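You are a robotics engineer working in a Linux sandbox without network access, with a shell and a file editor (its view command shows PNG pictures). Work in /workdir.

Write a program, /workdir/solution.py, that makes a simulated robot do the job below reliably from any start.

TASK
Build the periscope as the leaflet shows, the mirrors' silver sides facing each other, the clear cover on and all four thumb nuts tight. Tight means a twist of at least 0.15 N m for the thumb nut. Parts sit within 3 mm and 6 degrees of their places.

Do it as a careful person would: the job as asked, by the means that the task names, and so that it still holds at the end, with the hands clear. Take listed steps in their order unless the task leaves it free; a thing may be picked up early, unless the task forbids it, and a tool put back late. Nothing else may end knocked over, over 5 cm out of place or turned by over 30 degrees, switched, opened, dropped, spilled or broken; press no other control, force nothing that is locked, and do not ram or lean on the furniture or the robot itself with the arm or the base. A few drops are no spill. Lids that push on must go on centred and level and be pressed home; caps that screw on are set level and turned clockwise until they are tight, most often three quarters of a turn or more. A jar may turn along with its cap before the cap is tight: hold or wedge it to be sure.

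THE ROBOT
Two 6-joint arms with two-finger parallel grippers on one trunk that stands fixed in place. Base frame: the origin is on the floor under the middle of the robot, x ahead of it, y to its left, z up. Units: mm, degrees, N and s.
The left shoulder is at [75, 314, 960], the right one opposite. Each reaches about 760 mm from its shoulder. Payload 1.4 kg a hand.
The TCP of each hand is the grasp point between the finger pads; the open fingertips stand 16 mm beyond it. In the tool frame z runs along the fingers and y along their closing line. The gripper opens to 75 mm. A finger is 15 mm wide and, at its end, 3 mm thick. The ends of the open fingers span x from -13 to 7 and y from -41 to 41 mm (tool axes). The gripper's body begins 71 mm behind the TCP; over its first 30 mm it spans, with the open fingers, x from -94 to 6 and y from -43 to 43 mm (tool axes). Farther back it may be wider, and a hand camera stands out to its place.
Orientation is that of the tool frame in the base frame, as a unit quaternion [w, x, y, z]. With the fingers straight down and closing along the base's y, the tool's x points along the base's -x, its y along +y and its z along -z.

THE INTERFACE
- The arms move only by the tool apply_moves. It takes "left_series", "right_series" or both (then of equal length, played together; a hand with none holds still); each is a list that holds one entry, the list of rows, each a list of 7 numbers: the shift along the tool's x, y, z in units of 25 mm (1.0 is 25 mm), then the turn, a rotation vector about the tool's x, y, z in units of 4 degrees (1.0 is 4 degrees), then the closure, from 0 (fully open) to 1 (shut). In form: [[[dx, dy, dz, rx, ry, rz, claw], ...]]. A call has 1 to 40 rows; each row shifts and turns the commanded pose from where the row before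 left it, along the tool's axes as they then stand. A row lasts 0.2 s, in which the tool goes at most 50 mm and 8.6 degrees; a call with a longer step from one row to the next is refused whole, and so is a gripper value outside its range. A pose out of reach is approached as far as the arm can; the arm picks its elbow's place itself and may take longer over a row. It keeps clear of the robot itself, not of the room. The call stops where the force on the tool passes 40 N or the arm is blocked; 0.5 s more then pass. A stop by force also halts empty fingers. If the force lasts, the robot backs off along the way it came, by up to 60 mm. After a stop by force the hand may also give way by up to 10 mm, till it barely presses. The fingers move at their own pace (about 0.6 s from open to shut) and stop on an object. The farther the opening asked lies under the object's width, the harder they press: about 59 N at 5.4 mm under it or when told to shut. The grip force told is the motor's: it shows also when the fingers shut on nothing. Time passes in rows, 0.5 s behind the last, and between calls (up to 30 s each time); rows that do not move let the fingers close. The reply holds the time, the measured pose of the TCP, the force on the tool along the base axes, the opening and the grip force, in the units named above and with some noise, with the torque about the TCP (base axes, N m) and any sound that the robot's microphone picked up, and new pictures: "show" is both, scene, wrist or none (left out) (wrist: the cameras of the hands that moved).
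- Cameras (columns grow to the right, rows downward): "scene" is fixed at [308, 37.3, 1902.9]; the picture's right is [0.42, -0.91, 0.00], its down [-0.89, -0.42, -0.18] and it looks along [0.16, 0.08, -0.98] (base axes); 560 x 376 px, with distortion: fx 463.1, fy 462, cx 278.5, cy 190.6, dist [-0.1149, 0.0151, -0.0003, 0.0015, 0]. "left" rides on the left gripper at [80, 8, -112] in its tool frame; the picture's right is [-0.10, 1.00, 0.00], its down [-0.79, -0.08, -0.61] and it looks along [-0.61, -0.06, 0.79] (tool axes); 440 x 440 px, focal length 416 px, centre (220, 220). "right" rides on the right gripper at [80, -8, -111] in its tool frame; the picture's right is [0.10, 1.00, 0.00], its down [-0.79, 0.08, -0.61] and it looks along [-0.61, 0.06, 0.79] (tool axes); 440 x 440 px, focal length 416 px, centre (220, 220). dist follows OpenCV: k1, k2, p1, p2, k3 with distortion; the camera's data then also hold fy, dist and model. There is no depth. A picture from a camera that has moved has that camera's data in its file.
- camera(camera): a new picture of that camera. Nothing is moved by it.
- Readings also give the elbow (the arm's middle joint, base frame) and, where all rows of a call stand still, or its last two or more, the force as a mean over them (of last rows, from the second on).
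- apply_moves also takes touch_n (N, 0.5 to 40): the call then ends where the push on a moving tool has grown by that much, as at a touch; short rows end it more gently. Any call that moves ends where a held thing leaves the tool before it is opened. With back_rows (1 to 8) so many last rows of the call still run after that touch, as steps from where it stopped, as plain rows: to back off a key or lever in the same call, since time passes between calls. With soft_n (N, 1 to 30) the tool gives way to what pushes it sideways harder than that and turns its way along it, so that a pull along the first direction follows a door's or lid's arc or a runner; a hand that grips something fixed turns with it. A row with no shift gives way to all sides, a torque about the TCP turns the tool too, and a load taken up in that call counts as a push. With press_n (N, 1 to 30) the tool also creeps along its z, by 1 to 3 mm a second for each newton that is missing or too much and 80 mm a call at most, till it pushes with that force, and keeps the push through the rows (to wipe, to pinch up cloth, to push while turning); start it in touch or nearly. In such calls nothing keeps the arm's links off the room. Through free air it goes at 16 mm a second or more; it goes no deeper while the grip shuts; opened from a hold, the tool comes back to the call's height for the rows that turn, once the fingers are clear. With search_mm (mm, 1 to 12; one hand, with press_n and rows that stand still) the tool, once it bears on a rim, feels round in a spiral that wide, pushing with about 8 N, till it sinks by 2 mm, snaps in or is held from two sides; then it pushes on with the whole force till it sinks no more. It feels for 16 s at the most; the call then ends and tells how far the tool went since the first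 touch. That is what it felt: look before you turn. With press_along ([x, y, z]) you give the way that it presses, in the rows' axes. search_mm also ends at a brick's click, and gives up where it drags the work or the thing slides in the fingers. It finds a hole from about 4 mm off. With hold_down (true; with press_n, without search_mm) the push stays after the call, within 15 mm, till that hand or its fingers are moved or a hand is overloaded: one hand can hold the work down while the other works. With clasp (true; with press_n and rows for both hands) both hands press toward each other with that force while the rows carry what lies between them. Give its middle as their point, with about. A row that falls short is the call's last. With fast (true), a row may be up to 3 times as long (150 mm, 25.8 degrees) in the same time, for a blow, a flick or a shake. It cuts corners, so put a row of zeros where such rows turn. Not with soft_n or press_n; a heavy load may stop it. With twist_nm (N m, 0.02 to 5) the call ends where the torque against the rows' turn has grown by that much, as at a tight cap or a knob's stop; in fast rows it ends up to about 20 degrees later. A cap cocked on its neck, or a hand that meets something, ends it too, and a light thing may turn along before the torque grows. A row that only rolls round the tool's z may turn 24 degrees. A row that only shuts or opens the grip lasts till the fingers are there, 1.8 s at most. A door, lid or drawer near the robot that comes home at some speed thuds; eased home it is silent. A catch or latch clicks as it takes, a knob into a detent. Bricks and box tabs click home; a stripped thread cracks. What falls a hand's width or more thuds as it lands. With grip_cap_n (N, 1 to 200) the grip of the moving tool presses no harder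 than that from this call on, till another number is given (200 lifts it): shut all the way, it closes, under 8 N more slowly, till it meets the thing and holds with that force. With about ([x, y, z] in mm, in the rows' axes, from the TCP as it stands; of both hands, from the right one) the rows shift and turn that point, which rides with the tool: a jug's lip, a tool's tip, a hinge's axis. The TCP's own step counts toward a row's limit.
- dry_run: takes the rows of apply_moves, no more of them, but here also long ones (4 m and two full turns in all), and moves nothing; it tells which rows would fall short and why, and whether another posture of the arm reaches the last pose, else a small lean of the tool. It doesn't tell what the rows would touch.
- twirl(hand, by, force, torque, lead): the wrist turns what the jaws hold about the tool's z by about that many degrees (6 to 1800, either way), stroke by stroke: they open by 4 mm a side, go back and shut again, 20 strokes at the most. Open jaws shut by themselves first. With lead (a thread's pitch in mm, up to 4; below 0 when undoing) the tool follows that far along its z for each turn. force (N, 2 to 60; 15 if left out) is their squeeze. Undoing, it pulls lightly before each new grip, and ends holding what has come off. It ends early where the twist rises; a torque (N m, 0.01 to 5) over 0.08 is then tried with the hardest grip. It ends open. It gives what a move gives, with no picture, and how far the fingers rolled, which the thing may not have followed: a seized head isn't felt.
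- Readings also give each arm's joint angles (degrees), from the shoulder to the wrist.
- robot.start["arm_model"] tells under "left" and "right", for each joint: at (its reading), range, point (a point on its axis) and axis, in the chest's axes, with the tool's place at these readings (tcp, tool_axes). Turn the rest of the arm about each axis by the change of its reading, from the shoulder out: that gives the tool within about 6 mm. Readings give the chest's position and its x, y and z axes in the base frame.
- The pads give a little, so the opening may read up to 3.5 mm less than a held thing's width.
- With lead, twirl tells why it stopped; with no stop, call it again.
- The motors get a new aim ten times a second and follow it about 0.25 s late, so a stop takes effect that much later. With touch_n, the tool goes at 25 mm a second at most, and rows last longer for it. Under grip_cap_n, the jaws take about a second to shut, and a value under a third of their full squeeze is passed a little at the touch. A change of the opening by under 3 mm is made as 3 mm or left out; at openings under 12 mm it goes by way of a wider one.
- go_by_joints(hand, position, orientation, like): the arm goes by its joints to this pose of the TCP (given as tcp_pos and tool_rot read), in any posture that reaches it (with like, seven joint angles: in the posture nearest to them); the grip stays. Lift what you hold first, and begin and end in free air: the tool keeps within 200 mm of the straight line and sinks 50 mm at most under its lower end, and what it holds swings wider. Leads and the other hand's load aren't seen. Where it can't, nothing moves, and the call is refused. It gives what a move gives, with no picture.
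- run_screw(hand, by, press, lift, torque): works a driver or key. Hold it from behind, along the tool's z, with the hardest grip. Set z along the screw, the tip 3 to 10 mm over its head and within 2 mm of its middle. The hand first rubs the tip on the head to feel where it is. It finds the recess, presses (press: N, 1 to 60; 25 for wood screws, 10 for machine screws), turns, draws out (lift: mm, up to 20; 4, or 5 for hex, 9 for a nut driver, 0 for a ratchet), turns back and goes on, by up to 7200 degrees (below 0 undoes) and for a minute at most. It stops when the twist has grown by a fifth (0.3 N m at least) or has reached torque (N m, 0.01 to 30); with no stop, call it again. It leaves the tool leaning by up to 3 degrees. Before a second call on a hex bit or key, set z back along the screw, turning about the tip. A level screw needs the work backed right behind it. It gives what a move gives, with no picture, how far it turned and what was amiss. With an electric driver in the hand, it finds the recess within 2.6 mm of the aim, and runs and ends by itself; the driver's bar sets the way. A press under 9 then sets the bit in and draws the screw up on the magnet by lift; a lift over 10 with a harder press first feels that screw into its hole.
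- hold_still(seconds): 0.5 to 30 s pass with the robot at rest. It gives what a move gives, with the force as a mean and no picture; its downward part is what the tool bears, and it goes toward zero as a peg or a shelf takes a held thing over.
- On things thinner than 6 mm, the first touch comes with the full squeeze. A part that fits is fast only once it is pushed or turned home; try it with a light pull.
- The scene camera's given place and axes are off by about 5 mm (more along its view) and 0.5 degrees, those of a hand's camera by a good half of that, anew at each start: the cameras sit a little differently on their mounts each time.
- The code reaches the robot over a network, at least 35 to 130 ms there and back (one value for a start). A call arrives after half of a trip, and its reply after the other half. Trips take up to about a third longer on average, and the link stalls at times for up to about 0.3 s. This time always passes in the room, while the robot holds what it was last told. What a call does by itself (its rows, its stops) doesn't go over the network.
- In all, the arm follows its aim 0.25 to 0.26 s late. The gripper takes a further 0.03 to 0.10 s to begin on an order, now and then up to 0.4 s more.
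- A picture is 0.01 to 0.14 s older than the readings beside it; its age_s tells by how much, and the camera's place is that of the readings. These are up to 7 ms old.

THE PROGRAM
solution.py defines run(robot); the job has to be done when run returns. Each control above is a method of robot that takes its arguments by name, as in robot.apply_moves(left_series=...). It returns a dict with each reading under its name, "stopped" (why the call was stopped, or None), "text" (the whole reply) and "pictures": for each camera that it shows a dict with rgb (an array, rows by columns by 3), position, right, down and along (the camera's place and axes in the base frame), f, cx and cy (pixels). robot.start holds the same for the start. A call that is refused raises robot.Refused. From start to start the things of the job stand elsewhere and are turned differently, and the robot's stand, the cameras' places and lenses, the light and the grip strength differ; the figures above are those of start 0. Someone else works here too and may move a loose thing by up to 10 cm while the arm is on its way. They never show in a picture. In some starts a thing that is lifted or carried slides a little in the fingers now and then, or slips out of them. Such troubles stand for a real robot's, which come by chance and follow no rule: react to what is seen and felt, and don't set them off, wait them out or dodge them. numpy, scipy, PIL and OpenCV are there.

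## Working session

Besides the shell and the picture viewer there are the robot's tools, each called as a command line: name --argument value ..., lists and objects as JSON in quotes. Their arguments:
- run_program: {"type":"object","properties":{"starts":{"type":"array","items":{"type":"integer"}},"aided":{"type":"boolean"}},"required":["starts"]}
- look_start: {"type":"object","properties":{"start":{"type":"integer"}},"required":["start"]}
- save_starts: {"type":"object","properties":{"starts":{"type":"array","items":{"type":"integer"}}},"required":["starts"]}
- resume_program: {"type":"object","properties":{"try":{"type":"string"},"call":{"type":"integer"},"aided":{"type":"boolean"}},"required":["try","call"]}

Start 0 reads:
time_s: 0.0
left_tcp_pos: [227.9, 501.0, 979.9]
left_tool_rot: [0.0, -0.003, 1.0, 0.004]
left_force: [-0.2, -0.3, 0.0]
left_wrist_torque: [-0.03, 0.02, 0.02]
left_opening: 75.0
left_grasp_force: 0.0
left_joint angles: [-43.4, 4.1, 0.0, 100.4, 75.2, 90.4, -43.1]
left_elbow: [87.9, 327.2, 1223.0]
right_tcp_pos: [288.8, -420.6, 978.4]
right_tool_rot: [0.001, 0.003, 1.0, -0.005]
right_force: [-0.4, 0.4, -0.1]
right_wrist_torque: [0.0, 0.02, -0.01]
right_opening: 75.0
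right_grasp_force: 0.0
right_joint angles: [-23.7, 5.4, 0.0, 99.3, 75.0, 90.4, -23.4]
right_elbow: [101.0, -317.8, 1223.1]
chest position: [-0.1, 0.2, 960.2]
chest axes: [[1.0, 0.0, 0.0], [0.0, 1.0, 0.0], [0.0, 0.0, 1.0]]
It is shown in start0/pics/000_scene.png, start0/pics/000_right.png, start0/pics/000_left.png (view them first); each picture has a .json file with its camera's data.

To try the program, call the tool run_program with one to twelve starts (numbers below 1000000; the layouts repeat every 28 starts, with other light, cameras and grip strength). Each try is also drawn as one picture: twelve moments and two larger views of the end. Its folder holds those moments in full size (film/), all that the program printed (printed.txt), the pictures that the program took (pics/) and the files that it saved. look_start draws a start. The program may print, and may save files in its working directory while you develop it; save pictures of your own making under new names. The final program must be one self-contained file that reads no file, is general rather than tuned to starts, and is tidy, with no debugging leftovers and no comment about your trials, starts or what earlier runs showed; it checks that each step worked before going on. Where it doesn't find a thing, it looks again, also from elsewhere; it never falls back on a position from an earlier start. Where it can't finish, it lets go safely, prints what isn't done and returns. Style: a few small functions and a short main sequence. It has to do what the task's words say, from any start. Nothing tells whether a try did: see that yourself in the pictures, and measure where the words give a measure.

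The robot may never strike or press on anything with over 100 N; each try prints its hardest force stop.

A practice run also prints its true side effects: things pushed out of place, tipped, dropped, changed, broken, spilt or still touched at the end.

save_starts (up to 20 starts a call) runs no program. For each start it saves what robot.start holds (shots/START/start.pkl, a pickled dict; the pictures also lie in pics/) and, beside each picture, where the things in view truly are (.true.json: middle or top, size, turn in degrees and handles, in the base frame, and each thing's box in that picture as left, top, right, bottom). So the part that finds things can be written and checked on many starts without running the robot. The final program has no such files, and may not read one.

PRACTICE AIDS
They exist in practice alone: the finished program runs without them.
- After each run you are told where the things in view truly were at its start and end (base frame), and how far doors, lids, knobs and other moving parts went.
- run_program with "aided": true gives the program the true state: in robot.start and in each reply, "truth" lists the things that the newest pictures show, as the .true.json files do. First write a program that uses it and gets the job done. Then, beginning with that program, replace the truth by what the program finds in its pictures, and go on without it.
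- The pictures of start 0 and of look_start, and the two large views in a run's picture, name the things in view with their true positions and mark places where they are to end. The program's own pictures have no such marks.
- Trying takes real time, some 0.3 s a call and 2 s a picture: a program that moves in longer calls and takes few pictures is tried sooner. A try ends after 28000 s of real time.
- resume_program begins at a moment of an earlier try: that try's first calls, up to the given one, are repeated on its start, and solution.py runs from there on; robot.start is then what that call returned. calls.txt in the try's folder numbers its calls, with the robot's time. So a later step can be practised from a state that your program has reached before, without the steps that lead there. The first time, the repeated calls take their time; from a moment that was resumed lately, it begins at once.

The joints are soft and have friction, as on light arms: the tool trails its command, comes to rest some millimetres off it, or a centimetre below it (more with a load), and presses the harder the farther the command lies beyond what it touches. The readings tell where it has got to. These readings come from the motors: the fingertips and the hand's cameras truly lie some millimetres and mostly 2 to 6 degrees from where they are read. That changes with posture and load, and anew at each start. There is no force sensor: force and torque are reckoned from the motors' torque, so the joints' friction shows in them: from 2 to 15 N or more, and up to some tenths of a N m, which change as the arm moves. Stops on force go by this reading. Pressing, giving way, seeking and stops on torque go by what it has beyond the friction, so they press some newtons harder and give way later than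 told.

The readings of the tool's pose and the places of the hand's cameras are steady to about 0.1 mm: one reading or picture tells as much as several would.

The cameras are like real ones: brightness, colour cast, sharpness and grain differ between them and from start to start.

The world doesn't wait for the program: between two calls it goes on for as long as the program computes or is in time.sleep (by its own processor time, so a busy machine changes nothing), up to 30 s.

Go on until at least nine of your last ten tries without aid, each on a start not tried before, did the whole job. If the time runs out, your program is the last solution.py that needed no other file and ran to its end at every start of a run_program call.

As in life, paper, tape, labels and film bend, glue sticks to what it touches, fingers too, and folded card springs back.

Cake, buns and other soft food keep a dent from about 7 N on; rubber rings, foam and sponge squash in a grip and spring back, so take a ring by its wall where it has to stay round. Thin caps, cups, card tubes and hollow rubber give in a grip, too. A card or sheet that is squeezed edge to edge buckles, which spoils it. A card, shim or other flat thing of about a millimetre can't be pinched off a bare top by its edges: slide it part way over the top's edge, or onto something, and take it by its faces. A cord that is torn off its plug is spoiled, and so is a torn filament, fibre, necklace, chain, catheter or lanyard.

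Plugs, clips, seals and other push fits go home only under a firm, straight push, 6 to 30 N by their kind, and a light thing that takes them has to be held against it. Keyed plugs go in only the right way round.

```bash
cd /workdir; ls -laR . | head -50; cat start0/pics/*.json; nproc; free -g; python3 -c "import cv2, scipy, numpy; print(cv2.__version__, scipy.__version__, numpy.__version__)"
```

```text
.:
total 16
drwxr-xr-x  4 agent agent 4096 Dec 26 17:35 .
drwxr-xr-x 22 root  root  4096 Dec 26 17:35 ..
drwxr-xr-x  2 agent agent 4096 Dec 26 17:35 pics
drwxr-xr-x  3 agent agent 4096 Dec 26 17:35 start0

./pics:
total 8
drwxr-xr-x 2 agent agent 4096 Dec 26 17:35 .
drwxr-xr-x 4 agent agent 4096 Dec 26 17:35 ..

./start0:
total 12
drwxr-xr-x 3 agent agent 4096 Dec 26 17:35 .
drwxr-xr-x 4 agent agent 4096 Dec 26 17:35 ..
drwxr-xr-x 2 agent agent 4096 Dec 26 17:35 pics

./start0/pics:
total 796
drwxr-xr-x 2 agent agent   4096 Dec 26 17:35 .
drwxr-xr-x 3 agent agent   4096 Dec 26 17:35 ..
-rw-r--r-- 1 agent agent    197 Jan  1  1970 000_left.json
-rw-r--r-- 1 agent agent 278508 Jan  1  1970 000_left.png
-rw-r--r-- 1 agent agent    198 Jan  1  1970 000_right.json
-rw-r--r-- 1 agent agent 228744 Jan  1  1970 000_right.png
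-rw-r--r-- 1 agent agent    273 Jan  1  1970 000_scene.json
-rw-r--r-- 1 agent agent 285127 Jan  1  1970 000_scene.png
{"position": [147.0, 507.6, 1092.4], "right": [0.0928, 0.9957, 0.0077], "down": [0.7881, -0.0782, 0.6106], "along": [0.6086, -0.0506, -0.7919], "f": 415.7, "cx": 220.0, "cy": 220.0, "age_s": 0.041}{"position": [208.0, -426.6, 1089.1], "right": [-0.0917, 0.9957, -0.0085], "down": [0.7867, 0.0777, 0.6124], "along": [0.6105, 0.0494, -0.7905], "f": 415.7, "cx": 220.0, "cy": 220.0, "age_s": 0.042}{"position": [308.0, 37.3, 1902.9], "right": [0.4227, -0.9063, 0.0], "down": [-0.8918, -0.4159, -0.1781], "along": [0.1614, 0.0753, -0.984], "f": 463.1, "cx": 278.5, "cy": 190.6, "fy": 462.0, "dist": [-0.1149, 0.0151, -0.0003, 0.0015, 0], "model": "radial", "age_s": 0.026}2
               total        used        free      shared  buff/cache   available
Mem:               3           0           3           0           0           3
Swap:              0           0           0
4.12.0 1.16.1 2.3.5
```

View /workdir/start0/pics/000_scene.png

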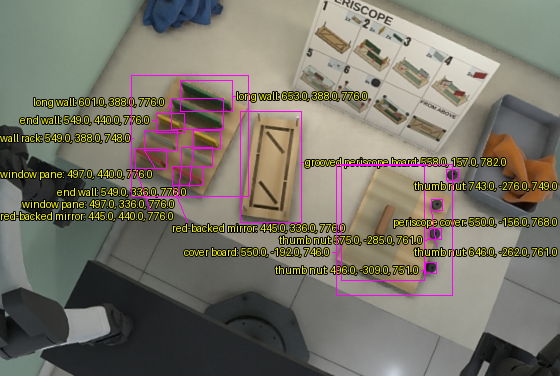

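View /workdir/start0/pics/000_right.png

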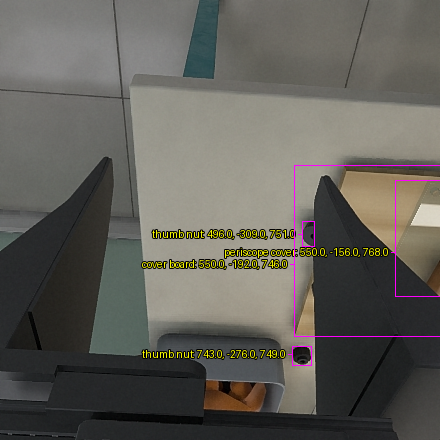

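View /workdir/start0/pics/000_left.png

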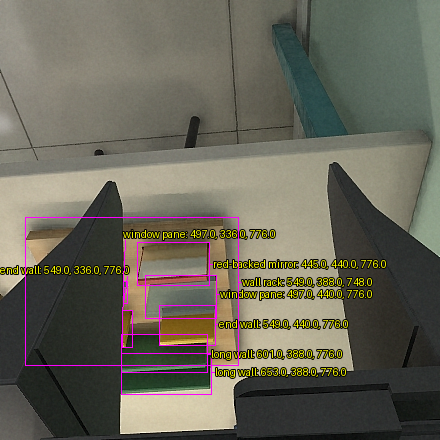

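save_starts --starts '[0,1,2,3,4,5,6,7,8,9,10,11,12,13]'

```text
shots/0: start.pkl, pics/000_scene.true.json, pics/000_right.true.json, pics/000_left.true.json
shots/1: start.pkl, pics/000_scene.true.json, pics/000_right.true.json, pics/000_left.true.json
shots/2: start.pkl, pics/000_scene.true.json, pics/000_right.true.json, pics/000_left.true.json
shots/3: start.pkl, pics/000_scene.true.json, pics/000_right.true.json, pics/000_left.true.json
shots/4: start.pkl, pics/000_scene.true.json, pics/000_right.true.json, pics/000_left.true.json
shots/5: start.pkl, pics/000_scene.true.json, pics/000_right.true.json, pics/000_left.true.json
shots/6: start.pkl, pics/000_scene.true.json, pics/000_right.true.json, pics/000_left.true.json
shots/7: start.pkl, pics/000_scene.true.json, pics/000_right.true.json, pics/000_left.true.json
shots/8: start.pkl, pics/000_scene.true.json, pics/000_right.true.json, pics/000_left.true.json
shots/9: start.pkl, pics/000_scene.true.json, pics/000_right.true.json, pics/000_left.true.json
shots/10: start.pkl, pics/000_scene.true.json, pics/000_right.true.json, pics/000_left.true.json
shots/11: start.pkl, pics/000_scene.true.json, pics/000_right.true.json, pics/000_left.true.json
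shots/12: start.pkl, pics/000_scene.true.json, pics/000_right.true.json, pics/000_left.true.json
shots/13: start.pkl, pics/000_scene.true.json, pics/000_right.true.json, pics/000_left.true.json
```

look_start --start 1

```text
time_s: 0.0
left_tcp_pos: [244.3, 475.5, 1023.1]
left_tool_rot: [0.0, -0.003, 1.0, 0.004]
left_force: [0.4, 0.9, -0.4]
left_wrist_torque: [0.0, 0.0, 0.0]
left_opening: 75.0
left_grasp_force: 0.1
left_joint angles: [-37.4, 3.9, 0.0, 90.7, 85.1, 90.3, -37.1]
left_elbow: [89.8, 323.0, 1223.0]
right_tcp_pos: [273.3, -442.9, 978.7]
right_tool_rot: [0.0, 0.003, 1.0, -0.005]
right_force: [0.2, -1.0, 0.2]
right_wrist_torque: [0.02, 0.02, 0.0]
right_opening: 75.0
right_grasp_force: 0.1
right_joint angles: [-28.8, 4.6, 0.0, 100.2, 75.0, 90.5, -28.5]
right_elbow: [96.1, -319.9, 1222.9]
chest position: [-0.1, 0.0, 960.0]
chest axes: [[1.0, 0.0, 0.0], [0.0, 1.0, 0.0], [0.0, 0.0, 1.0]]
pictures: runs/002_start1/pics/000_scene.png, runs/002_start1/pics/000_right.png, runs/002_start1/pics/000_left.png
```

```bash
cd /workdir; ls -R shots/0 runs; cat shots/0/pics/000_scene.true.json; python3 -c "
import pickle
d=pickle.load(open('shots/0/start.pkl','rb'))
for k,v in d.items():
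    if k=='pictures':
        for c,p in v.items(): print(c,{a:(b if a!='rgb' else b.shape) for a,b in p.items()})
    else: print(k,repr(v))
"
```

```text
runs:
002_start1

runs/002_start1:
pics

runs/002_start1/pics:
000_left.json
000_left.png
000_right.json
000_right.png
000_scene.json
000_scene.png

shots/0:
pics
start.pkl

shots/0/pics:
000_left.json
000_left.png
000_left.true.json
000_right.json
000_right.png
000_right.true.json
000_scene.json
000_scene.png
000_scene.true.json
{"time_s": 0.0, "things": [{"name": "grooved periscope board", "centre": [558.0, 157.0, 782.0], "size": [262.0, 120.0, 83.0], "yaw": -163.0, "tilt": 0, "foot_top_z": [740.0, 823.0], "box": [240, 111, 301, 222]}, {"name": "long wall", "centre": [653.0, 388.0, 776.0], "size": [137.0, 8.0, 58.0], "yaw": -90.0, "tilt": 0, "foot_top_z": [747.0, 805.0], "box": [180, 80, 232, 111]}, {"name": "long wall", "centre": [601.0, 388.0, 776.0], "size": [137.0, 8.0, 58.0], "yaw": -90.0, "tilt": 0, "foot_top_z": [747.0, 805.0], "box": [171, 98, 223, 129]}, {"name": "end wall", "centre": [549.0, 440.0, 776.0], "size": [63.0, 8.0, 58.0], "yaw": -90.0, "tilt": 0, "foot_top_z": [747.0, 805.0], "box": [156, 113, 184, 132]}, {"name": "end wall", "centre": [549.0, 336.0, 776.0], "size": [63.0, 8.0, 58.0], "yaw": -90.0, "tilt": 0, "foot_top_z": [747.0, 805.0], "box": [193, 130, 220, 148]}, {"name": "window pane", "centre": [497.0, 440.0, 776.0], "size": [75.0, 8.0, 58.0], "yaw": -90.0, "tilt": 0, "foot_top_z": [747.0, 805.0], "box": [144, 130, 177, 150]}, {"name": "window pane", "centre": [497.0, 336.0, 776.0], "size": [75.0, 8.0, 58.0], "yaw": -90.0, "tilt": 0, "foot_top_z": [747.0, 805.0], "box": [181, 147, 212, 166]}, {"name": "red-backed mirror", "centre": [445.0, 440.0, 776.0], "size": [70.0, 8.0, 58.0], "yaw":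 -90.0, "tilt": 0, "foot_top_z": [747.0, 805.0], "box": [135, 148, 166, 168]}, {"name": "red-backed mirror", "centre": [445.0, 336.0, 776.0], "size": [70.0, 8.0, 58.0], "yaw": -90.0, "tilt": 0, "foot_top_z": [747.0, 805.0], "box": [172, 166, 202, 185]}, {"name": "periscope cover", "centre": [550.0, -156.0, 768.0], "size": [262.0, 120.0, 32.0], "yaw": 0.0, "tilt": 0, "foot_top_z": [752.0, 784.0], "box": [341, 165, 424, 280]}, {"name": "thumb nut", "centre": [575.0, -285.0, 761.0], "size": [26.0, 26.0, 18.0], "yaw": -111.0, "tilt": 0, "foot_top_z": [752.0, 770.0], "box": [429, 228, 441, 239]}, {"name": "thumb nut", "centre": [743.0, -276.0, 749.0], "size": [26.0, 26.0, 18.0], "yaw": -9.0, "tilt": 180, "foot_top_z": [740.0, 758.0], "box": [446, 169, 458, 180]}, {"name": "thumb nut", "centre": [496.0, -309.0, 751.0], "size": [26.0, 26.0, 18.0], "yaw": 102.0, "tilt": 26, "foot_top_z": [736.0, 767.0], "box": [425, 262, 436, 273]}, {"name": "thumb nut", "centre": [646.0, -262.0, 761.0], "size": [26.0, 26.0, 18.0], "yaw": -90.0, "tilt": 0, "foot_top_z": [752.0, 770.0], "box": [431, 199, 442, 210]}, {"name": "wall rack", "centre": [549.0, 388.0, 748.0], "size": [210.0, 260.0, 17.0], "yaw": -90.0, "tilt": 0, "foot_top_z": [740.0, 757.0], "box": [131, 75, 248, 196]}, {"name": "cover board", "centre": [550.0, -192.0, 746.0], "size": [210.0, 270.0, 12.0], "yaw": -90.0, "tilt": 0, "foot_top_z": [740.0, 752.0], "box": [336, 164, 452, 295]}]}stopped None
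text 'time_s: 0.0\nleft_tcp_pos: [227.9, 501.0, 979.9]\nleft_tool_rot: [0.0, -0.003, 1.0, 0.004]\nleft_force: [-0.2, -0.3, 0.0]\nleft_wrist_torque: [-0.03, 0.02, 0.02]\nleft_opening: 75.0\nleft_grasp_force: 0.0\nleft_joint angles: [-43.4, 4.1, 0.0, 100.4, 75.2, 90.4, -43.1]\nleft_elbow: [87.9, 327.2, 1223.0]\nright_tcp_pos: [288.8, -420.6, 978.4]\nright_tool_rot: [0.001, 0.003, 1.0, -0.005]\nright_force: [-0.4, 0.4, -0.1]\nright_wrist_torque: [0.0, 0.02, -0.01]\nright_opening: 75.0\nright_grasp_force: 0.0\nright_joint angles: [-23.7, 5.4, 0.0, 99.3, 75.0, 90.4, -23.4]\nright_elbow: [101.0, -317.8, 1223.1]\nchest position: [-0.1, 0.2, 960.2]\nchest axes: [[1.0, 0.0, 0.0], [0.0, 1.0, 0.0], [0.0, 0.0, 1.0]]'
time_s 0.0
left_tcp_pos [227.9, 501.0, 979.9]
left_tool_rot [0.0, -0.003, 1.0, 0.004]
left_force [-0.2, -0.3, 0.0]
left_wrist_torque [-0.03, 0.02, 0.02]
left_opening 75.0
left_grasp_force 0.0
left_joint angles [-43.4, 4.1, 0.0, 100.4, 75.2, 90.4, -43.1]
left_elbow [87.9, 327.2, 1223.0]
right_tcp_pos [288.8, -420.6, 978.4]
right_tool_rot [0.001, 0.003, 1.0, -0.005]
right_force [-0.4, 0.4, -0.1]
right_wrist_torque [0.0, 0.02, -0.01]
right_opening 75.0
right_grasp_force 0.0
right_joint angles [-23.7, 5.4, 0.0, 99.3, 75.0, 90.4, -23.4]
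right_elbow [101.0, -317.8, 1223.1]
chest position [-0.1, 0.2, 960.2]
chest axes [[1.0, 0.0, 0.0], [0.0, 1.0, 0.0], [0.0, 0.0, 1.0]]
scene {'position': array([ 308. ,   37.3, 1902.9]), 'right': array([ 0.4227, -0.9063,  0.    ]), 'down': array([-0.8918, -0.4159, -0.1781]), 'along': array([ 0.1614,  0.0753, -0.984 ]), 'f': 463.1, 'cx': 278.5, 'cy': 190.6, 'fy': 462.0, 'dist': array([-0.1149,  0.0151, -0.0003,  0.0015,  0.    ]), 'model': 'radial', 'age_s': 0.026, 'rgb': (376, 560, 3)}
right {'position': array([ 208. , -426.6, 1089.1]), 'right': array([-0.0917,  0.9957, -0.0085]), 'down': array([0.7867, 0.0777, 0.6124]), 'along': array([ 0.6105,  0.0494, -0.7905]), 'f': 415.7, 'cx': 220.0, 'cy': 220.0, 'age_s': 0.042, 'rgb': (440, 440, 3)}
left {'position': array([ 147. ,  507.6, 1092.4]), 'right': array([0.0928, 0.9957, 0.0077]), 'down': array([ 0.7881, -0.0782,  0.6106]), 'along': array([ 0.6086, -0.0506, -0.7919]), 'f': 415.7, 'cx': 220.0, 'cy': 220.0, 'age_s': 0.041, 'rgb': (440, 440, 3)}
arm_model {'left': {'at': [-43.36, 4.06, 0.0, 100.41, 75.24, 90.36, -43.07], 'range': [[-148.0, 173.0], [-88.0, 118.0], [0.0, 0.0], [2.0, 175.0], [-88.0, 88.0], [2.0, 178.0], [-118.0, 118.0]], 'point': [[60.0, 300.0, -40.9], [74.6, 313.7, 0.0], [74.6, 313.7, 0.0], [88.1, 326.5, 263.3], [271.5, 499.7, 260.2], [300.5, 527.1, 186.4], [271.8, 500.3, 150.9]], 'axis': [[0.0, 0.0, -1.0], [-0.6865, 0.7271, 0.0], [0.0, 0.0, 0.0], [-0.6865, 0.7271, 0.0], [-0.6865, 0.7271, 0.0], [0.7271, 0.6865, 0.0051], [0.0006, -0.0081, 1.0]], 'slides': [False, False, False, False, False, False, False], 'tcp': [227.7, 501.1, 19.9], 'tool_axes': [[-1.0, -0.005, 0.0006], [-0.005, 1.0, 0.0081], [-0.0006, 0.0081, -1.0]]}, 'right': {'at': [-23.69, 5.43, 0.0, 99.26, 75.03, 90.39, -23.37], 'range': [[-148.0, 173.0],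 [-88.0, 118.0], [0.0, 0.0], [2.0, 175.0], [-88.0, 88.0], [2.0, 178.0], [-118.0, 118.0]], 'point': [[60.0, -300.0, -40.9], [78.3, -308.0, 0.0], [78.3, -308.0, 0.0], [101.2, -318.1, 262.8], [332.2, -419.4, 258.7], [368.6, -435.4, 184.9], [332.5, -419.9, 149.4]], 'axis': [[0.0, 0.0, 1.0], [0.4018, 0.9157, 0.0], [0.0, 0.0, 0.0], [0.4018, 0.9157, 0.0], [0.4018, 0.9157, 0.0], [-0.9157, 0.4018, -0.005], [0.0018, -0.0083, -1.0]], 'slides': [False, False, False, False, False, False, False], 'tcp': [288.8, -420.7, 18.4], 'tool_axes': [[-1.0, 0.0056, -0.0018], [0.0056, 1.0, -0.0083], [0.0018, -0.0083, -1.0]]}}
```

save_starts --starts '[14,15,16,17,18,19,20,21,22,23,24,25,26,27]'

```text
shots/14: start.pkl, pics/000_scene.true.json, pics/000_right.true.json, pics/000_left.true.json
shots/15: start.pkl, pics/000_scene.true.json, pics/000_right.true.json, pics/000_left.true.json
shots/16: start.pkl, pics/000_scene.true.json, pics/000_right.true.json, pics/000_left.true.json
shots/17: start.pkl, pics/000_scene.true.json, pics/000_right.true.json, pics/000_left.true.json
shots/18: start.pkl, pics/000_scene.true.json, pics/000_right.true.json, pics/000_left.true.json
shots/19: start.pkl, pics/000_scene.true.json, pics/000_right.true.json, pics/000_left.true.json
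shots/20: start.pkl, pics/000_scene.true.json, pics/000_right.true.json, pics/000_left.true.json
shots/21: start.pkl, pics/000_scene.true.json, pics/000_right.true.json, pics/000_left.true.json
shots/22: start.pkl, pics/000_scene.true.json, pics/000_right.true.json, pics/000_left.true.json
shots/23: start.pkl, pics/000_scene.true.json, pics/000_right.true.json, pics/000_left.true.json
shots/24: start.pkl, pics/000_scene.true.json, pics/000_right.true.json, pics/000_left.true.json
shots/25: start.pkl, pics/000_scene.true.json, pics/000_right.true.json, pics/000_left.true.json
shots/26: start.pkl, pics/000_scene.true.json, pics/000_right.true.json, pics/000_left.true.json
shots/27: start.pkl, pics/000_scene.true.json, pics/000_right.true.json, pics/000_left.true.json
```

```bash
cd /workdir; mkdir -p dev v; cat > dev/sheet.py <<'E'
import cv2, numpy as np, sys
def sheet(files,out,cols,scale=1.0,crop=None,labels=None):
    ims=[]
    for i,f in enumerate(files):
        im=cv2.imread(f) if isinstance(f,str) else f
        if crop: im=im[crop[1]:crop[3],crop[0]:crop[2]]
        im=cv2.resize(im,None,fx=scale,fy=scale,interpolation=cv2.INTER_CUBIC if scale>1 else cv2.INTER_AREA)
        if labels: cv2.putText(im,str(labels[i]),(4,16),0,0.55,(0,255,255),2)
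        ims.append(im)
    h=max(i.shape[0] for i in ims); w=max(i.shape[1] for i in ims)
    rows=(len(ims)+cols-1)//cols
    S=np.zeros((rows*h,cols*w,3),np.uint8)
    for i,im in enumerate(ims):
        S[i//cols*h:i//cols*h+im.shape[0],i%cols*w:i%cols*w+im.shape[1]]=im
    cv2.imwrite(out,S)
E
python3 -c "
import sys; sys.path.insert(0,'dev')
from sheet import *
sheet([f'shots/{i}/pics/000_scene.png' for i in range(12)],'v/a.png',3,1.0,labels=range(12))
sheet([f'shots/0/pics/000_scene.png'],'v/b.png',1,3.5,crop=(120,0,520,310))
"
python3 - <<'E'
import json
for s in range(28):
    t=json.load(open(f'shots/{s}/pics/000_scene.true.json'))['things']
    print(s,' | '.join(f"{x['name'][:7]} {int(x['centre'][0])},{int(x['centre'][1])},{int(x['centre'][2])} y{int(x['yaw'])}"+(f" t{x['tilt']}" if x['tilt'] else '') for x in t if x['name'] in('grooved periscope board','periscope cover','wall rack','thumb nut')), len(t))
E
```

```text
0 grooved 558,157,782 y-163 | perisco 550,-156,768 y0 | thumb n 575,-285,761 y-111 | thumb n 743,-276,749 y-9 t180 | thumb n 496,-309,751 y102 t26 | thumb n 646,-262,761 y-90 | wall ra 549,388,748 y-90 16
1 grooved 552,76,782 y-56 | perisco 500,-206,768 y0 | thumb n 482,-382,749 y-111 t180 | thumb n 395,-380,753 y0 t90 | thumb n 531,-394,749 y-143 t180 | thumb n 610,-366,753 y2 t90 | wall ra 499,338,748 y-90 16
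2 grooved 597,52,782 y-93 | perisco 503,-215,768 y-1 | thumb n 373,-318,761 y112 | thumb n 446,-348,761 y88 | thumb n 629,-402,749 y-119 t180 | thumb n 578,-398,749 y-42 t180 | wall ra 499,338,748 y-90 15
3 grooved 503,-124,782 y89 | perisco 400,-356,768 y0 | thumb n 321,-475,761 y-157 | thumb n 376,-521,753 y6 t90 | thumb n 432,-462,761 y-90 | thumb n 496,-462,761 y-90 | wall ra 399,188,748 y-90 16
4 grooved 504,-125,782 y89 | perisco 321,-280,767 y73 t5 | thumb n 352,-491,761 y42 | thumb n 402,-491,761 y38 | thumb n 455,-471,761 y88 | thumb n 496,-462,761 y-90 | wall ra 399,188,748 y-90 16
5 grooved 554,-14,782 y-73 | perisco 550,-256,768 y0 | thumb n 395,-367,749 y144 | thumb n 511,-344,761 y98 | wall ra 552,287,748 y-90 14
6 grooved 537,-39,782 y74 | perisco 486,-318,768 y5 | thumb n 585,-441,761 y77 | thumb n 452,-452,761 y-14 | thumb n 506,-435,761 y-161 | thumb n 653,-419,753 y88 t90 | wall ra 499,238,748 y-90 16
7 grooved 503,10,782 y96 | perisco 421,-241,768 y6 | thumb n 428,-395,749 y-129 | thumb n 418,-346,761 y-143 | thumb n 360,-357,761 y-173 | thumb n 323,-414,753 y8 t90 | wall ra 449,288,748 y-90 16
8 grooved 537,22,782 y-97 | perisco 550,-256,768 y0 | thumb n 404,-364,752 y102 t53 | thumb n 491,-411,752 y42 t42 | thumb n 543,-349,761 y-132 | thumb n 609,-376,761 y-108 | wall ra 549,288,748 y-90 16
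9 grooved 590,11,782 y-118 | perisco 574,-235,768 y2 | thumb n 420,-397,753 y116 t90 | thumb n 617,-410,749 y-72 t180 | thumb n 526,-435,749 y28 t180 | thumb n 675,-353,761 y20 | wall ra 549,288,748 y-90 16
10 grooved 582,-55,782 y4 | perisco 513,-233,768 y-5 | thumb n 458,-384,761 y-60 | thumb n 520,-394,761 y163 | thumb n 566,-350,761 y-9 | thumb n 402,-340,752 y-61 t49 | wall ra 547,289,748 y-90 16
11 grooved 539,110,782 y-34 | perisco 550,-156,768 y0 | thumb n 640,-291,761 y-6 | thumb n 488,-254,761 y11 | thumb n 472,-311,749 y170 | thumb n 574,-309,752 y-110 t52 | wall ra 549,388,748 y-90 16
12 grooved 479,23,782 y-72 | perisco 466,-205,768 y0 | thumb n 354,-312,761 y-90 | thumb n 418,-312,761 y-90 | thumb n 565,-364,753 y-6 t90 | thumb n 365,-413,749 y-77 t180 | wall ra 449,338,748 y-90 16
13 grooved 522,39,782 y104 | perisco 496,-206,768 y2 | thumb n 443,-408,749 y-179 t180 | thumb n 536,-308,761 y-86 | thumb n 552,-359,749 y-11 | thumb n 601,-335,761 y125 | wall ra 499,338,748 y-90 16
14 grooved 583,-65,782 y-180 | perisco 589,-261,768 y-3 | thumb n 471,-358,761 y-109 | thumb n 413,-411,749 y-13 | thumb n 535,-411,749 y-122 | thumb n 628,-411,749 y-80 | wall ra 549,288,748 y-90 16
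15 grooved 511,49,782 y102 | perisco 443,-205,768 y15 | thumb n 565,-331,761 y-104 | thumb n 508,-384,753 y20 t90 | thumb n 507,-313,761 y-90 | thumb n 462,-352,761 y-5 | wall ra 499,338,748 y-90 16
16 grooved 578,37,782 y-167 | perisco 488,-277,768 y-175 | thumb n 567,-378,761 y98 | thumb n 516,-392,761 y93 | thumb n 396,-429,753 y96 t90 | thumb n 637,-359,761 y144 | wall ra 549,288,748 y-90 16
17 grooved 489,76,782 y-33 | perisco 523,-184,768 y-7 | thumb n 383,-270,761 y-157 | thumb n 521,-320,761 y-35 | thumb n 433,-330,749 y29 | thumb n 626,-326,761 y-98 | wall ra 499,338,748 y-90 16
18 grooved 492,107,782 y158 | perisco 517,-183,768 y-24 | thumb n 339,-320,753 y93 t90 | thumb n 564,-381,753 y-177 t90 | thumb n 432,-350,761 y-34 | thumb n 504,-366,752 y-110 t51 | wall ra 499,338,748 y-90 16
19 grooved 580,3,782 y44 | perisco 550,-256,768 y0 | thumb n 635,-354,761 y1 | thumb n 509,-368,761 y127 | thumb n 562,-422,753 y3 t90 | thumb n 635,-415,753 y179 t90 | wall ra 549,288,748 y-90 16
20 grooved 501,59,782 y-80 | perisco 500,-206,768 y0 | thumb n 375,-330,761 y-35 | thumb n 433,-340,761 y-18 | thumb n 583,-321,761 y26 | thumb n 493,-359,752 y69 t50 | wall ra 499,338,748 y-90 16
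21 grooved 550,-65,782 y84 | perisco 348,-249,768 y-105 | thumb n 472,-461,749 y84 | thumb n 347,-438,761 y-46 | thumb n 560,-470,749 y166 | thumb n 526,-417,761 y-177 | wall ra 449,238,748 y-90 16
22 grooved 597,35,782 y28 | perisco 559,-223,768 y16 | thumb n 526,-350,761 y133 | thumb n 408,-428,753 y117 t90 | thumb n 598,-363,761 y-52 | thumb n 682,-379,761 y-57 | wall ra 549,288,748 y-90 16
23 grooved 494,48,782 y105 | perisco 500,-206,768 y0 | thumb n 373,-361,749 y131 | thumb n 438,-332,761 y153 | thumb n 500,-366,753 y3 t90 | thumb n 577,-304,761 y46 | wall ra 499,338,748 y-90 16
24 grooved 521,37,782 y131 | perisco 506,-207,768 y0 | thumb n 374,-324,761 y-112 | thumb n 620,-388,749 y-150 t180 | thumb n 452,-324,761 y-180 | thumb n 548,-359,752 y69 t51 | wall ra 499,338,748 y-90 16
25 grooved 492,59,782 y-63 | perisco 500,-206,768 y0 | thumb n 582,-324,761 y105 | thumb n 517,-343,761 y162 | thumb n 469,-359,752 y-84 t42 | thumb n 655,-319,753 y-127 t90 | wall ra 499,338,748 y-90 16
26 grooved 563,-25,782 y53 | perisco 496,-265,768 y1 | thumb n 414,-424,761 y-146 | thumb n 517,-442,761 y-176 | thumb n 560,-382,761 y89 | thumb n 622,-454,753 y7 t90 | wall ra 549,238,748 y-90 16
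27 grooved 600,67,782 y9 | perisco 548,-258,768 y1 | thumb n 403,-354,752 y-80 t51 | thumb n 500,-383,761 y-171 | thumb n 581,-364,761 y-89 | thumb n 679,-365,761 y-115 | wall ra 549,288,748 y-90 16
```

View /workdir/v/a.png

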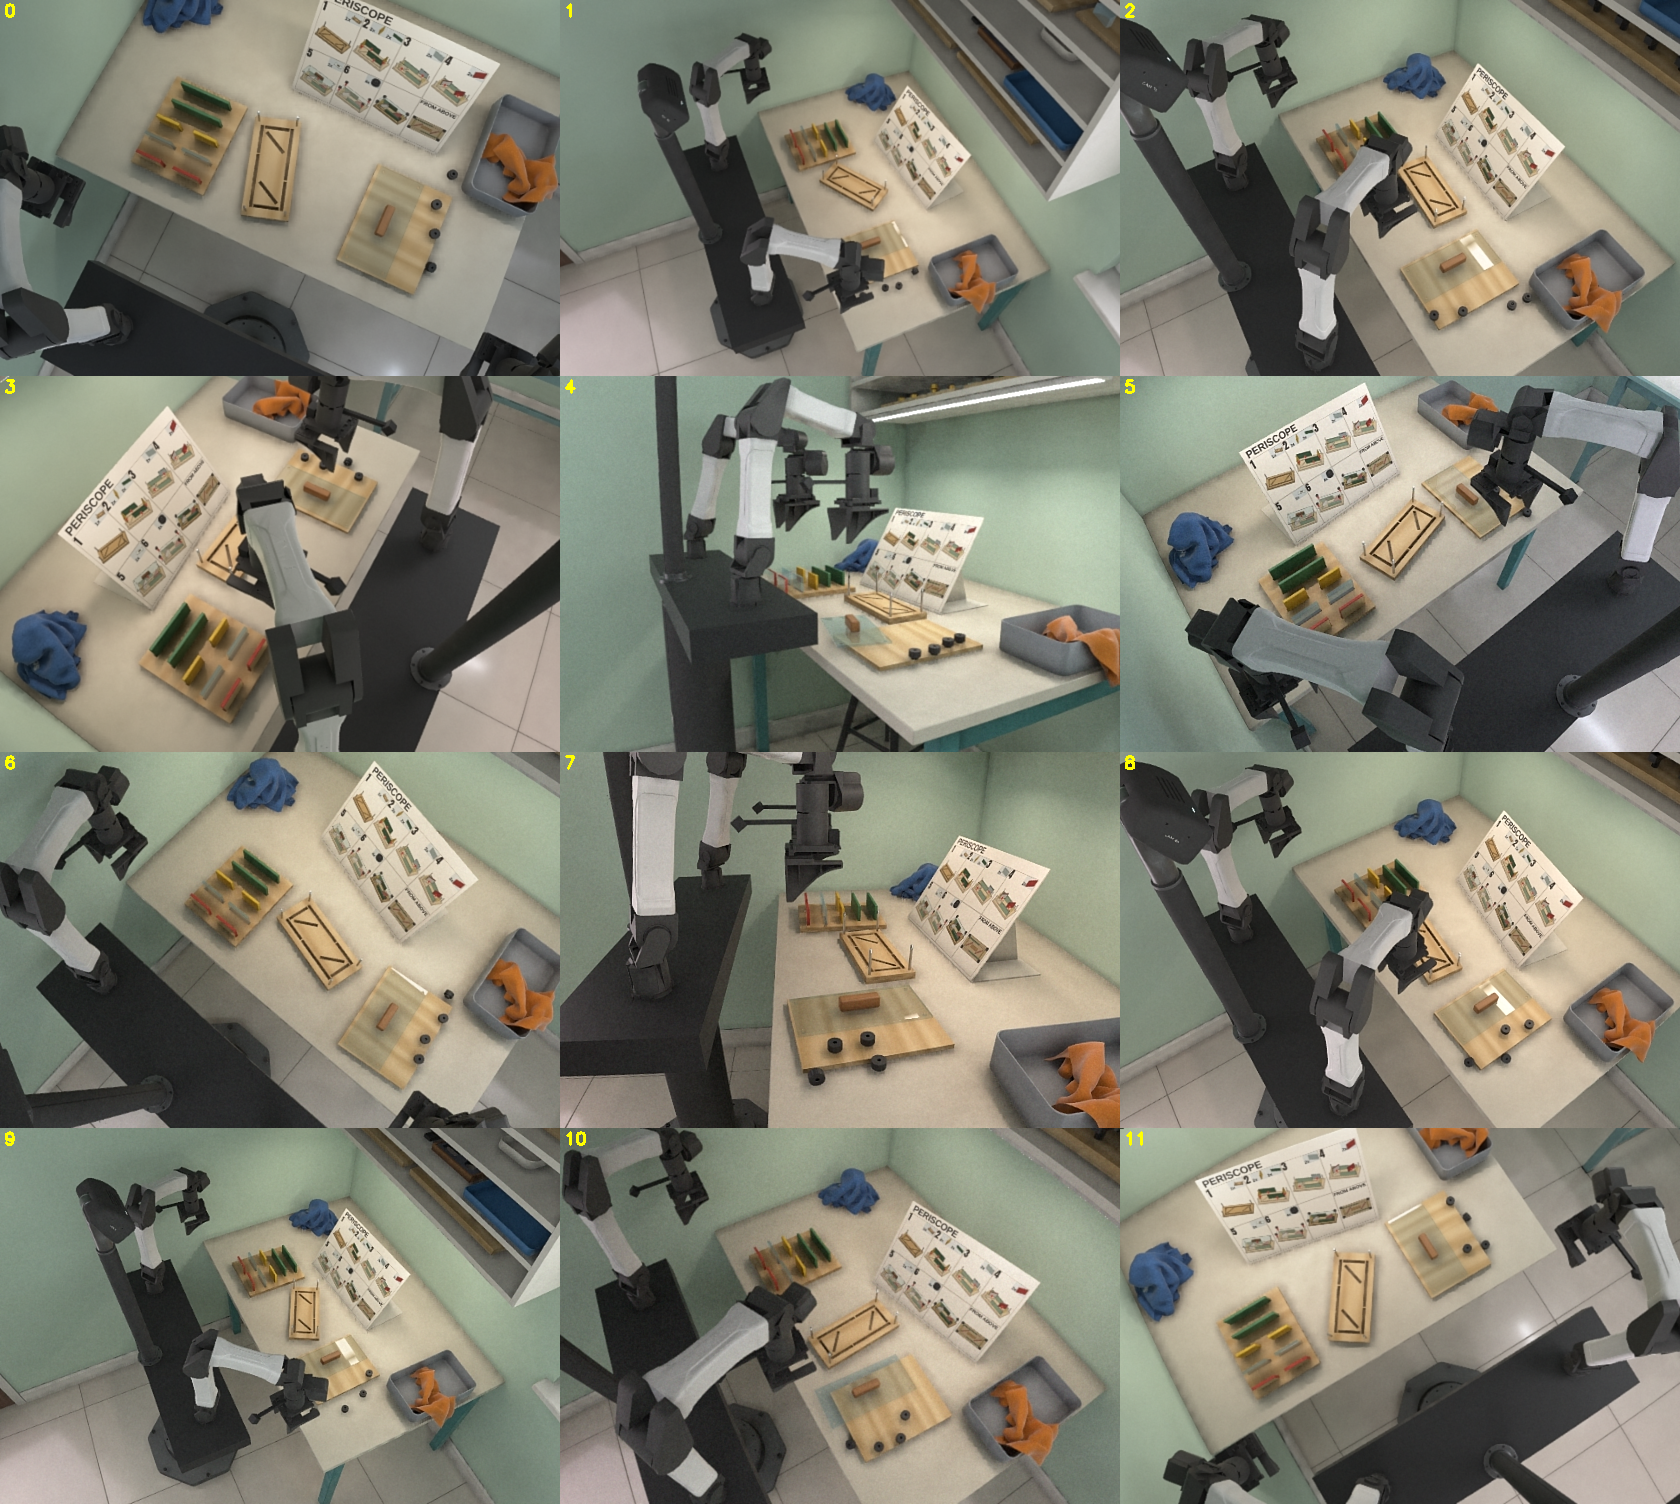

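View /workdir/v/b.png

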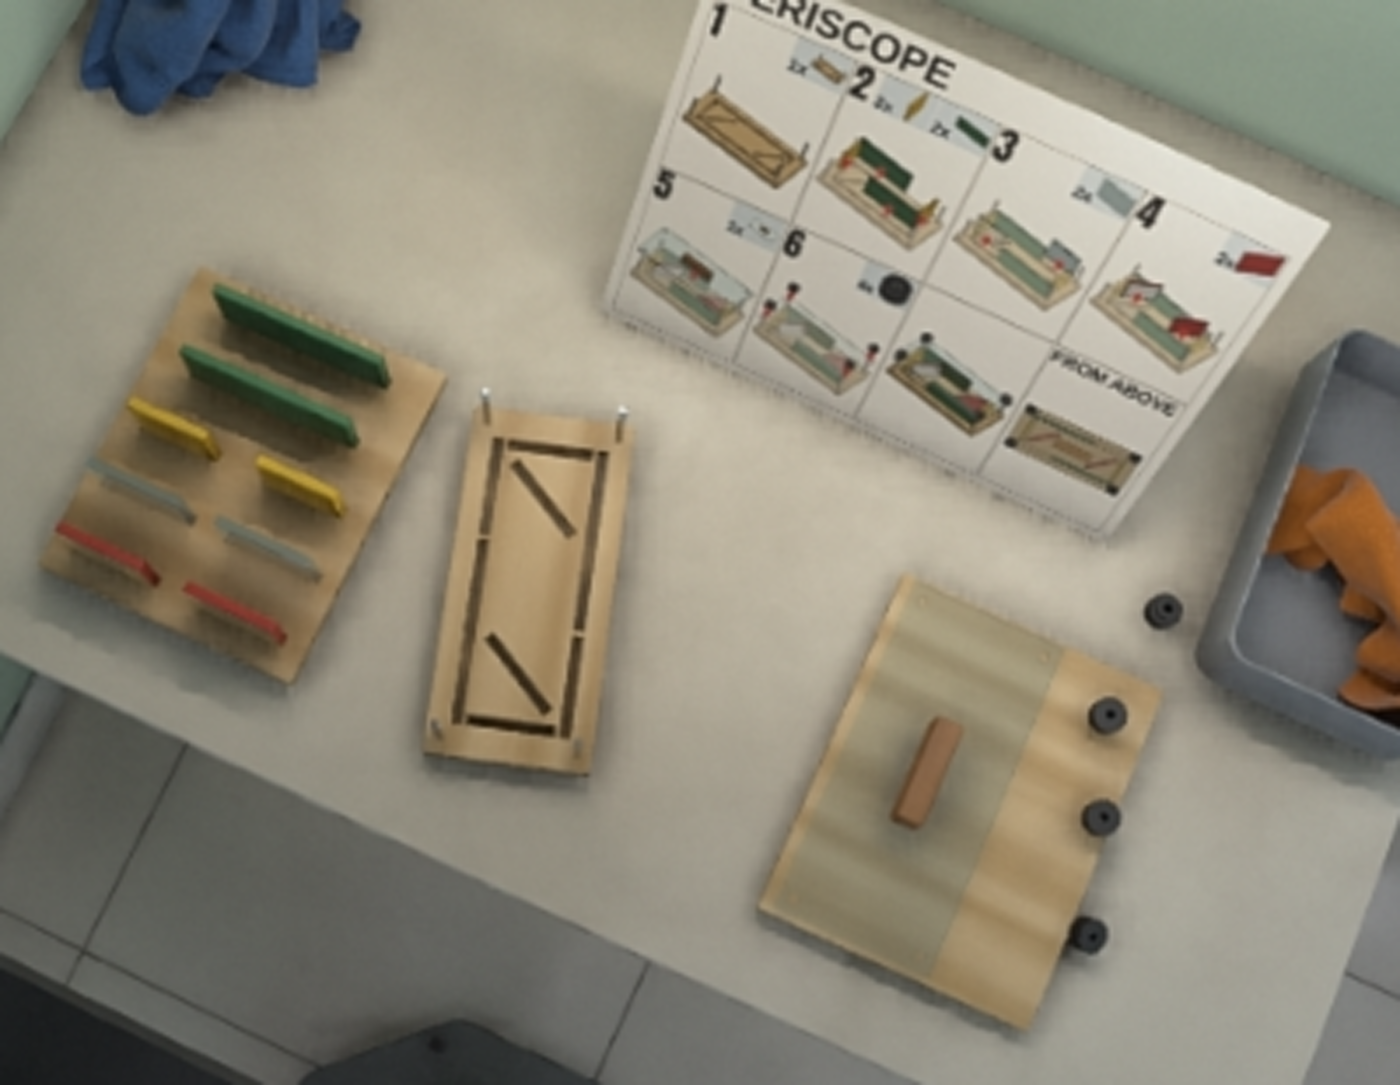

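```bash
cd /workdir; python3 -c "
import sys; sys.path.insert(0,'dev')
from sheet import *
sheet([f'shots/{i}/pics/000_scene.png' for i in range(12,28)],'v/a.png',4,0.85,labels=range(12,28))
"
python3 - <<'E'
import json,pickle,numpy as np
for s in range(28):
    t=json.load(open(f'shots/{s}/pics/000_scene.true.json'))['things']
    d=pickle.load(open(f'shots/{s}/start.pkl','rb'))
    print(s,d['left_tcp_pos'],d['right_tcp_pos'],d['pictures']['scene']['position'],d['pictures']['scene']['f'],d['pictures']['scene']['rgb'].shape,d['pictures']['left']['f'],d['pictures']['left']['rgb'].shape, [ (x['name'][:3],int(x['yaw'])) for x in t if 'mirror' in x['name'] or 'cover board' in x['name']], set(tuple(x['size']) for x in t if 'nut' not in x['name'])==set(tuple(x['size']) for x in json.load(open(f'shots/0/pics/000_scene.true.json'))['things'] if 'nut' not in x['name']))
E
```

```text
0 [227.9, 501.0, 979.9] [288.8, -420.6, 978.4] [ 308.    37.3 1902.9] 463.1 (376, 560, 3) 415.7 (440, 440, 3) [('red', -90), ('red', -90), ('cov', -90)] True
1 [244.3, 475.5, 1023.1] [273.3, -442.9, 978.7] [  81.5 -938.8 2311.4] 463.1 (376, 560, 3) 415.7 (440, 440, 3) [('red', -90), ('red', -90), ('cov', -90)] True
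2 [250.6, 473.8, 980.1] [315.4, -108.5, 980.9] [  54.4 -680.7 1941.8] 463.1 (376, 560, 3) 415.7 (440, 440, 3) [('red', -90), ('red', -90), ('cov', -91)] True
3 [271.0, 42.0, 980.3] [337.1, -316.3, 980.4] [ 121.3  328.8 1656.1] 396.9 (376, 560, 3) 415.7 (440, 440, 3) [('red', -90), ('red', -90), ('cov', -90)] True
4 [269.1, 53.6, 980.4] [301.5, -255.4, 980.3] [ -183.8 -1213.2  1114.2] 463.1 (376, 560, 3) 415.7 (440, 440, 3) [('red', -90), ('red', -90), ('cov', -90)] True
5 [266.5, 455.5, 979.8] [308.9, -130.3, 1010.9] [  34.9  404.2 1678.4] 391.2 (376, 560, 3) 415.7 (440, 440, 3) [('red', -90), ('red', -90), ('cov', -90)] True
6 [277.4, 435.9, 1014.6] [240.5, -483.8, 979.7] [ 199.4 -184.3 1845.6] 400.6 (376, 560, 3) 415.7 (440, 440, 3) [('red', -90), ('red', -90), ('cov', -85)] True
7 [309.0, 127.1, 980.3] [296.5, -152.9, 980.9] [ 305.2 -873.9 1191. ] 388.2 (376, 560, 3) 415.7 (440, 440, 3) [('red', -90), ('red', -90), ('cov', -84)] True
8 [260.5, 463.1, 979.5] [298.3, -148.4, 981.0] [ -30.5 -649.4 1930.2] 463.1 (376, 560, 3) 415.7 (440, 440, 3) [('red', -90), ('red', -90), ('cov', -90)] True
9 [261.5, 460.0, 978.6] [259.6, -463.6, 980.5] [ 1.7000e+00 -9.8240e+02  2.2687e+03] 463.1 (376, 560, 3) 415.7 (440, 440, 3) [('red', -90), ('red', -90), ('cov', -88)] True
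10 [267.1, 456.4, 980.4] [292.8, -159.5, 980.4] [ 288.5 -489.9 1707.1] 357.9 (376, 560, 3) 415.7 (440, 440, 3) [('red', -90), ('red', -90), ('cov', -93)] True
11 [232.8, 496.4, 980.3] [284.3, -426.3, 978.9] [ 283.2  110.9 1888. ] 397.0 (376, 560, 3) 415.7 (440, 440, 3) [('red', -90), ('red', -90), ('cov', -90)] True
12 [337.6, 205.1, 980.5] [263.3, -77.5, 1008.2] [  51.2 -788.2 1229.6] 394.9 (376, 560, 3) 415.7 (440, 440, 3) [('red', -90), ('red', -90), ('cov', -90)] True
13 [251.9, 475.2, 1024.1] [316.0, -108.2, 980.9] [ 186.9 -182.2 1818.7] 379.8 (376, 560, 3) 415.7 (440, 440, 3) [('red', -90), ('red', -90), ('cov', -88)] True
14 [272.7, 450.0, 979.0] [296.1, -154.8, 1013.3] [  10.  -564.9 1986.1] 462.1 (376, 560, 3) 415.7 (440, 440, 3) [('red', -90), ('red', -90), ('cov', -90)] True
15 [246.3, 478.4, 979.8] [272.2, -442.1, 979.5] [  -3.6 -969.  2246.4] 463.1 (376, 560, 3) 415.7 (440, 440, 3) [('red', -90), ('red', -90), ('cov', -86)] True
16 [261.7, 457.6, 1002.0] [258.6, -463.8, 979.0] [ 230.3  -88.1 1864.5] 379.2 (376, 560, 3) 415.7 (440, 440, 3) [('red', -90), ('red', -90), ('cov', -84)] True
17 [242.0, 482.8, 979.3] [312.1, -117.8, 980.9] [-324.3 -895.3 2046.3] 463.1 (376, 560, 3) 415.7 (440, 440, 3) [('red', -90), ('red', -90), ('cov', -97)] True
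18 [239.0, 485.0, 979.5] [278.2, -434.7, 979.6] [-329.  -684.2 2275.7] 463.1 (376, 560, 3) 415.7 (440, 440, 3) [('red', -90), ('red', -90), ('cov', -88)] True
19 [263.3, 454.6, 1012.1] [256.9, -468.0, 980.2] [ 288.6 -793.3 1467.7] 385.7 (376, 560, 3) 415.7 (440, 440, 3) [('red', -90), ('red', -90), ('cov', -90)] True
20 [247.2, 482.9, 979.8] [314.5, -112.1, 980.8] [ 222.7 -136.4 1810.8] 377.1 (376, 560, 3) 415.7 (440, 440, 3) [('red', -90), ('red', -90), ('cov', -90)] True
21 [278.8, 434.5, 1011.7] [281.9, -178.8, 1017.6] [-158.8 -946.3 2254.8] 463.1 (376, 560, 3) 415.7 (440, 440, 3) [('red', -90), ('red', -90), ('cov', -90)] True
22 [258.5, 466.0, 979.1] [304.1, -137.7, 1018.6] [-523.2 -838.3 2012.7] 463.1 (376, 560, 3) 415.7 (440, 440, 3) [('red', -90), ('red', -90), ('cov', -90)] True
23 [249.4, 476.8, 980.1] [260.8, -82.9, 1018.7] [ 299.5  143.9 1851.7] 379.0 (376, 560, 3) 415.7 (440, 440, 3) [('red', -90), ('red', -90), ('cov', -90)] True
24 [246.5, 473.9, 1024.3] [311.3, -123.6, 980.6] [  77.8 -403.7 1679. ] 377.9 (376, 560, 3) 415.7 (440, 440, 3) [('red', -90), ('red', -90), ('cov', -90)] True
25 [248.1, 478.1, 979.9] [271.8, -444.5, 977.8] [-466.1 -442.8 1719.2] 463.1 (376, 560, 3) 415.7 (440, 440, 3) [('red', -90), ('red', -90), ('cov', -90)] True
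26 [271.5, 448.6, 978.8] [250.2, -476.7, 979.6] [  231.5 -1083.7  1682.4] 463.1 (376, 560, 3) 415.7 (440, 440, 3) [('red', -90), ('red', -90), ('cov', -82)] True
27 [257.7, 468.4, 980.0] [315.1, -110.3, 980.8] [ 312.2 -270.  1816.6] 361.5 (376, 560, 3) 415.7 (440, 440, 3) [('red', -90), ('red', -90), ('cov', -89)] True
```

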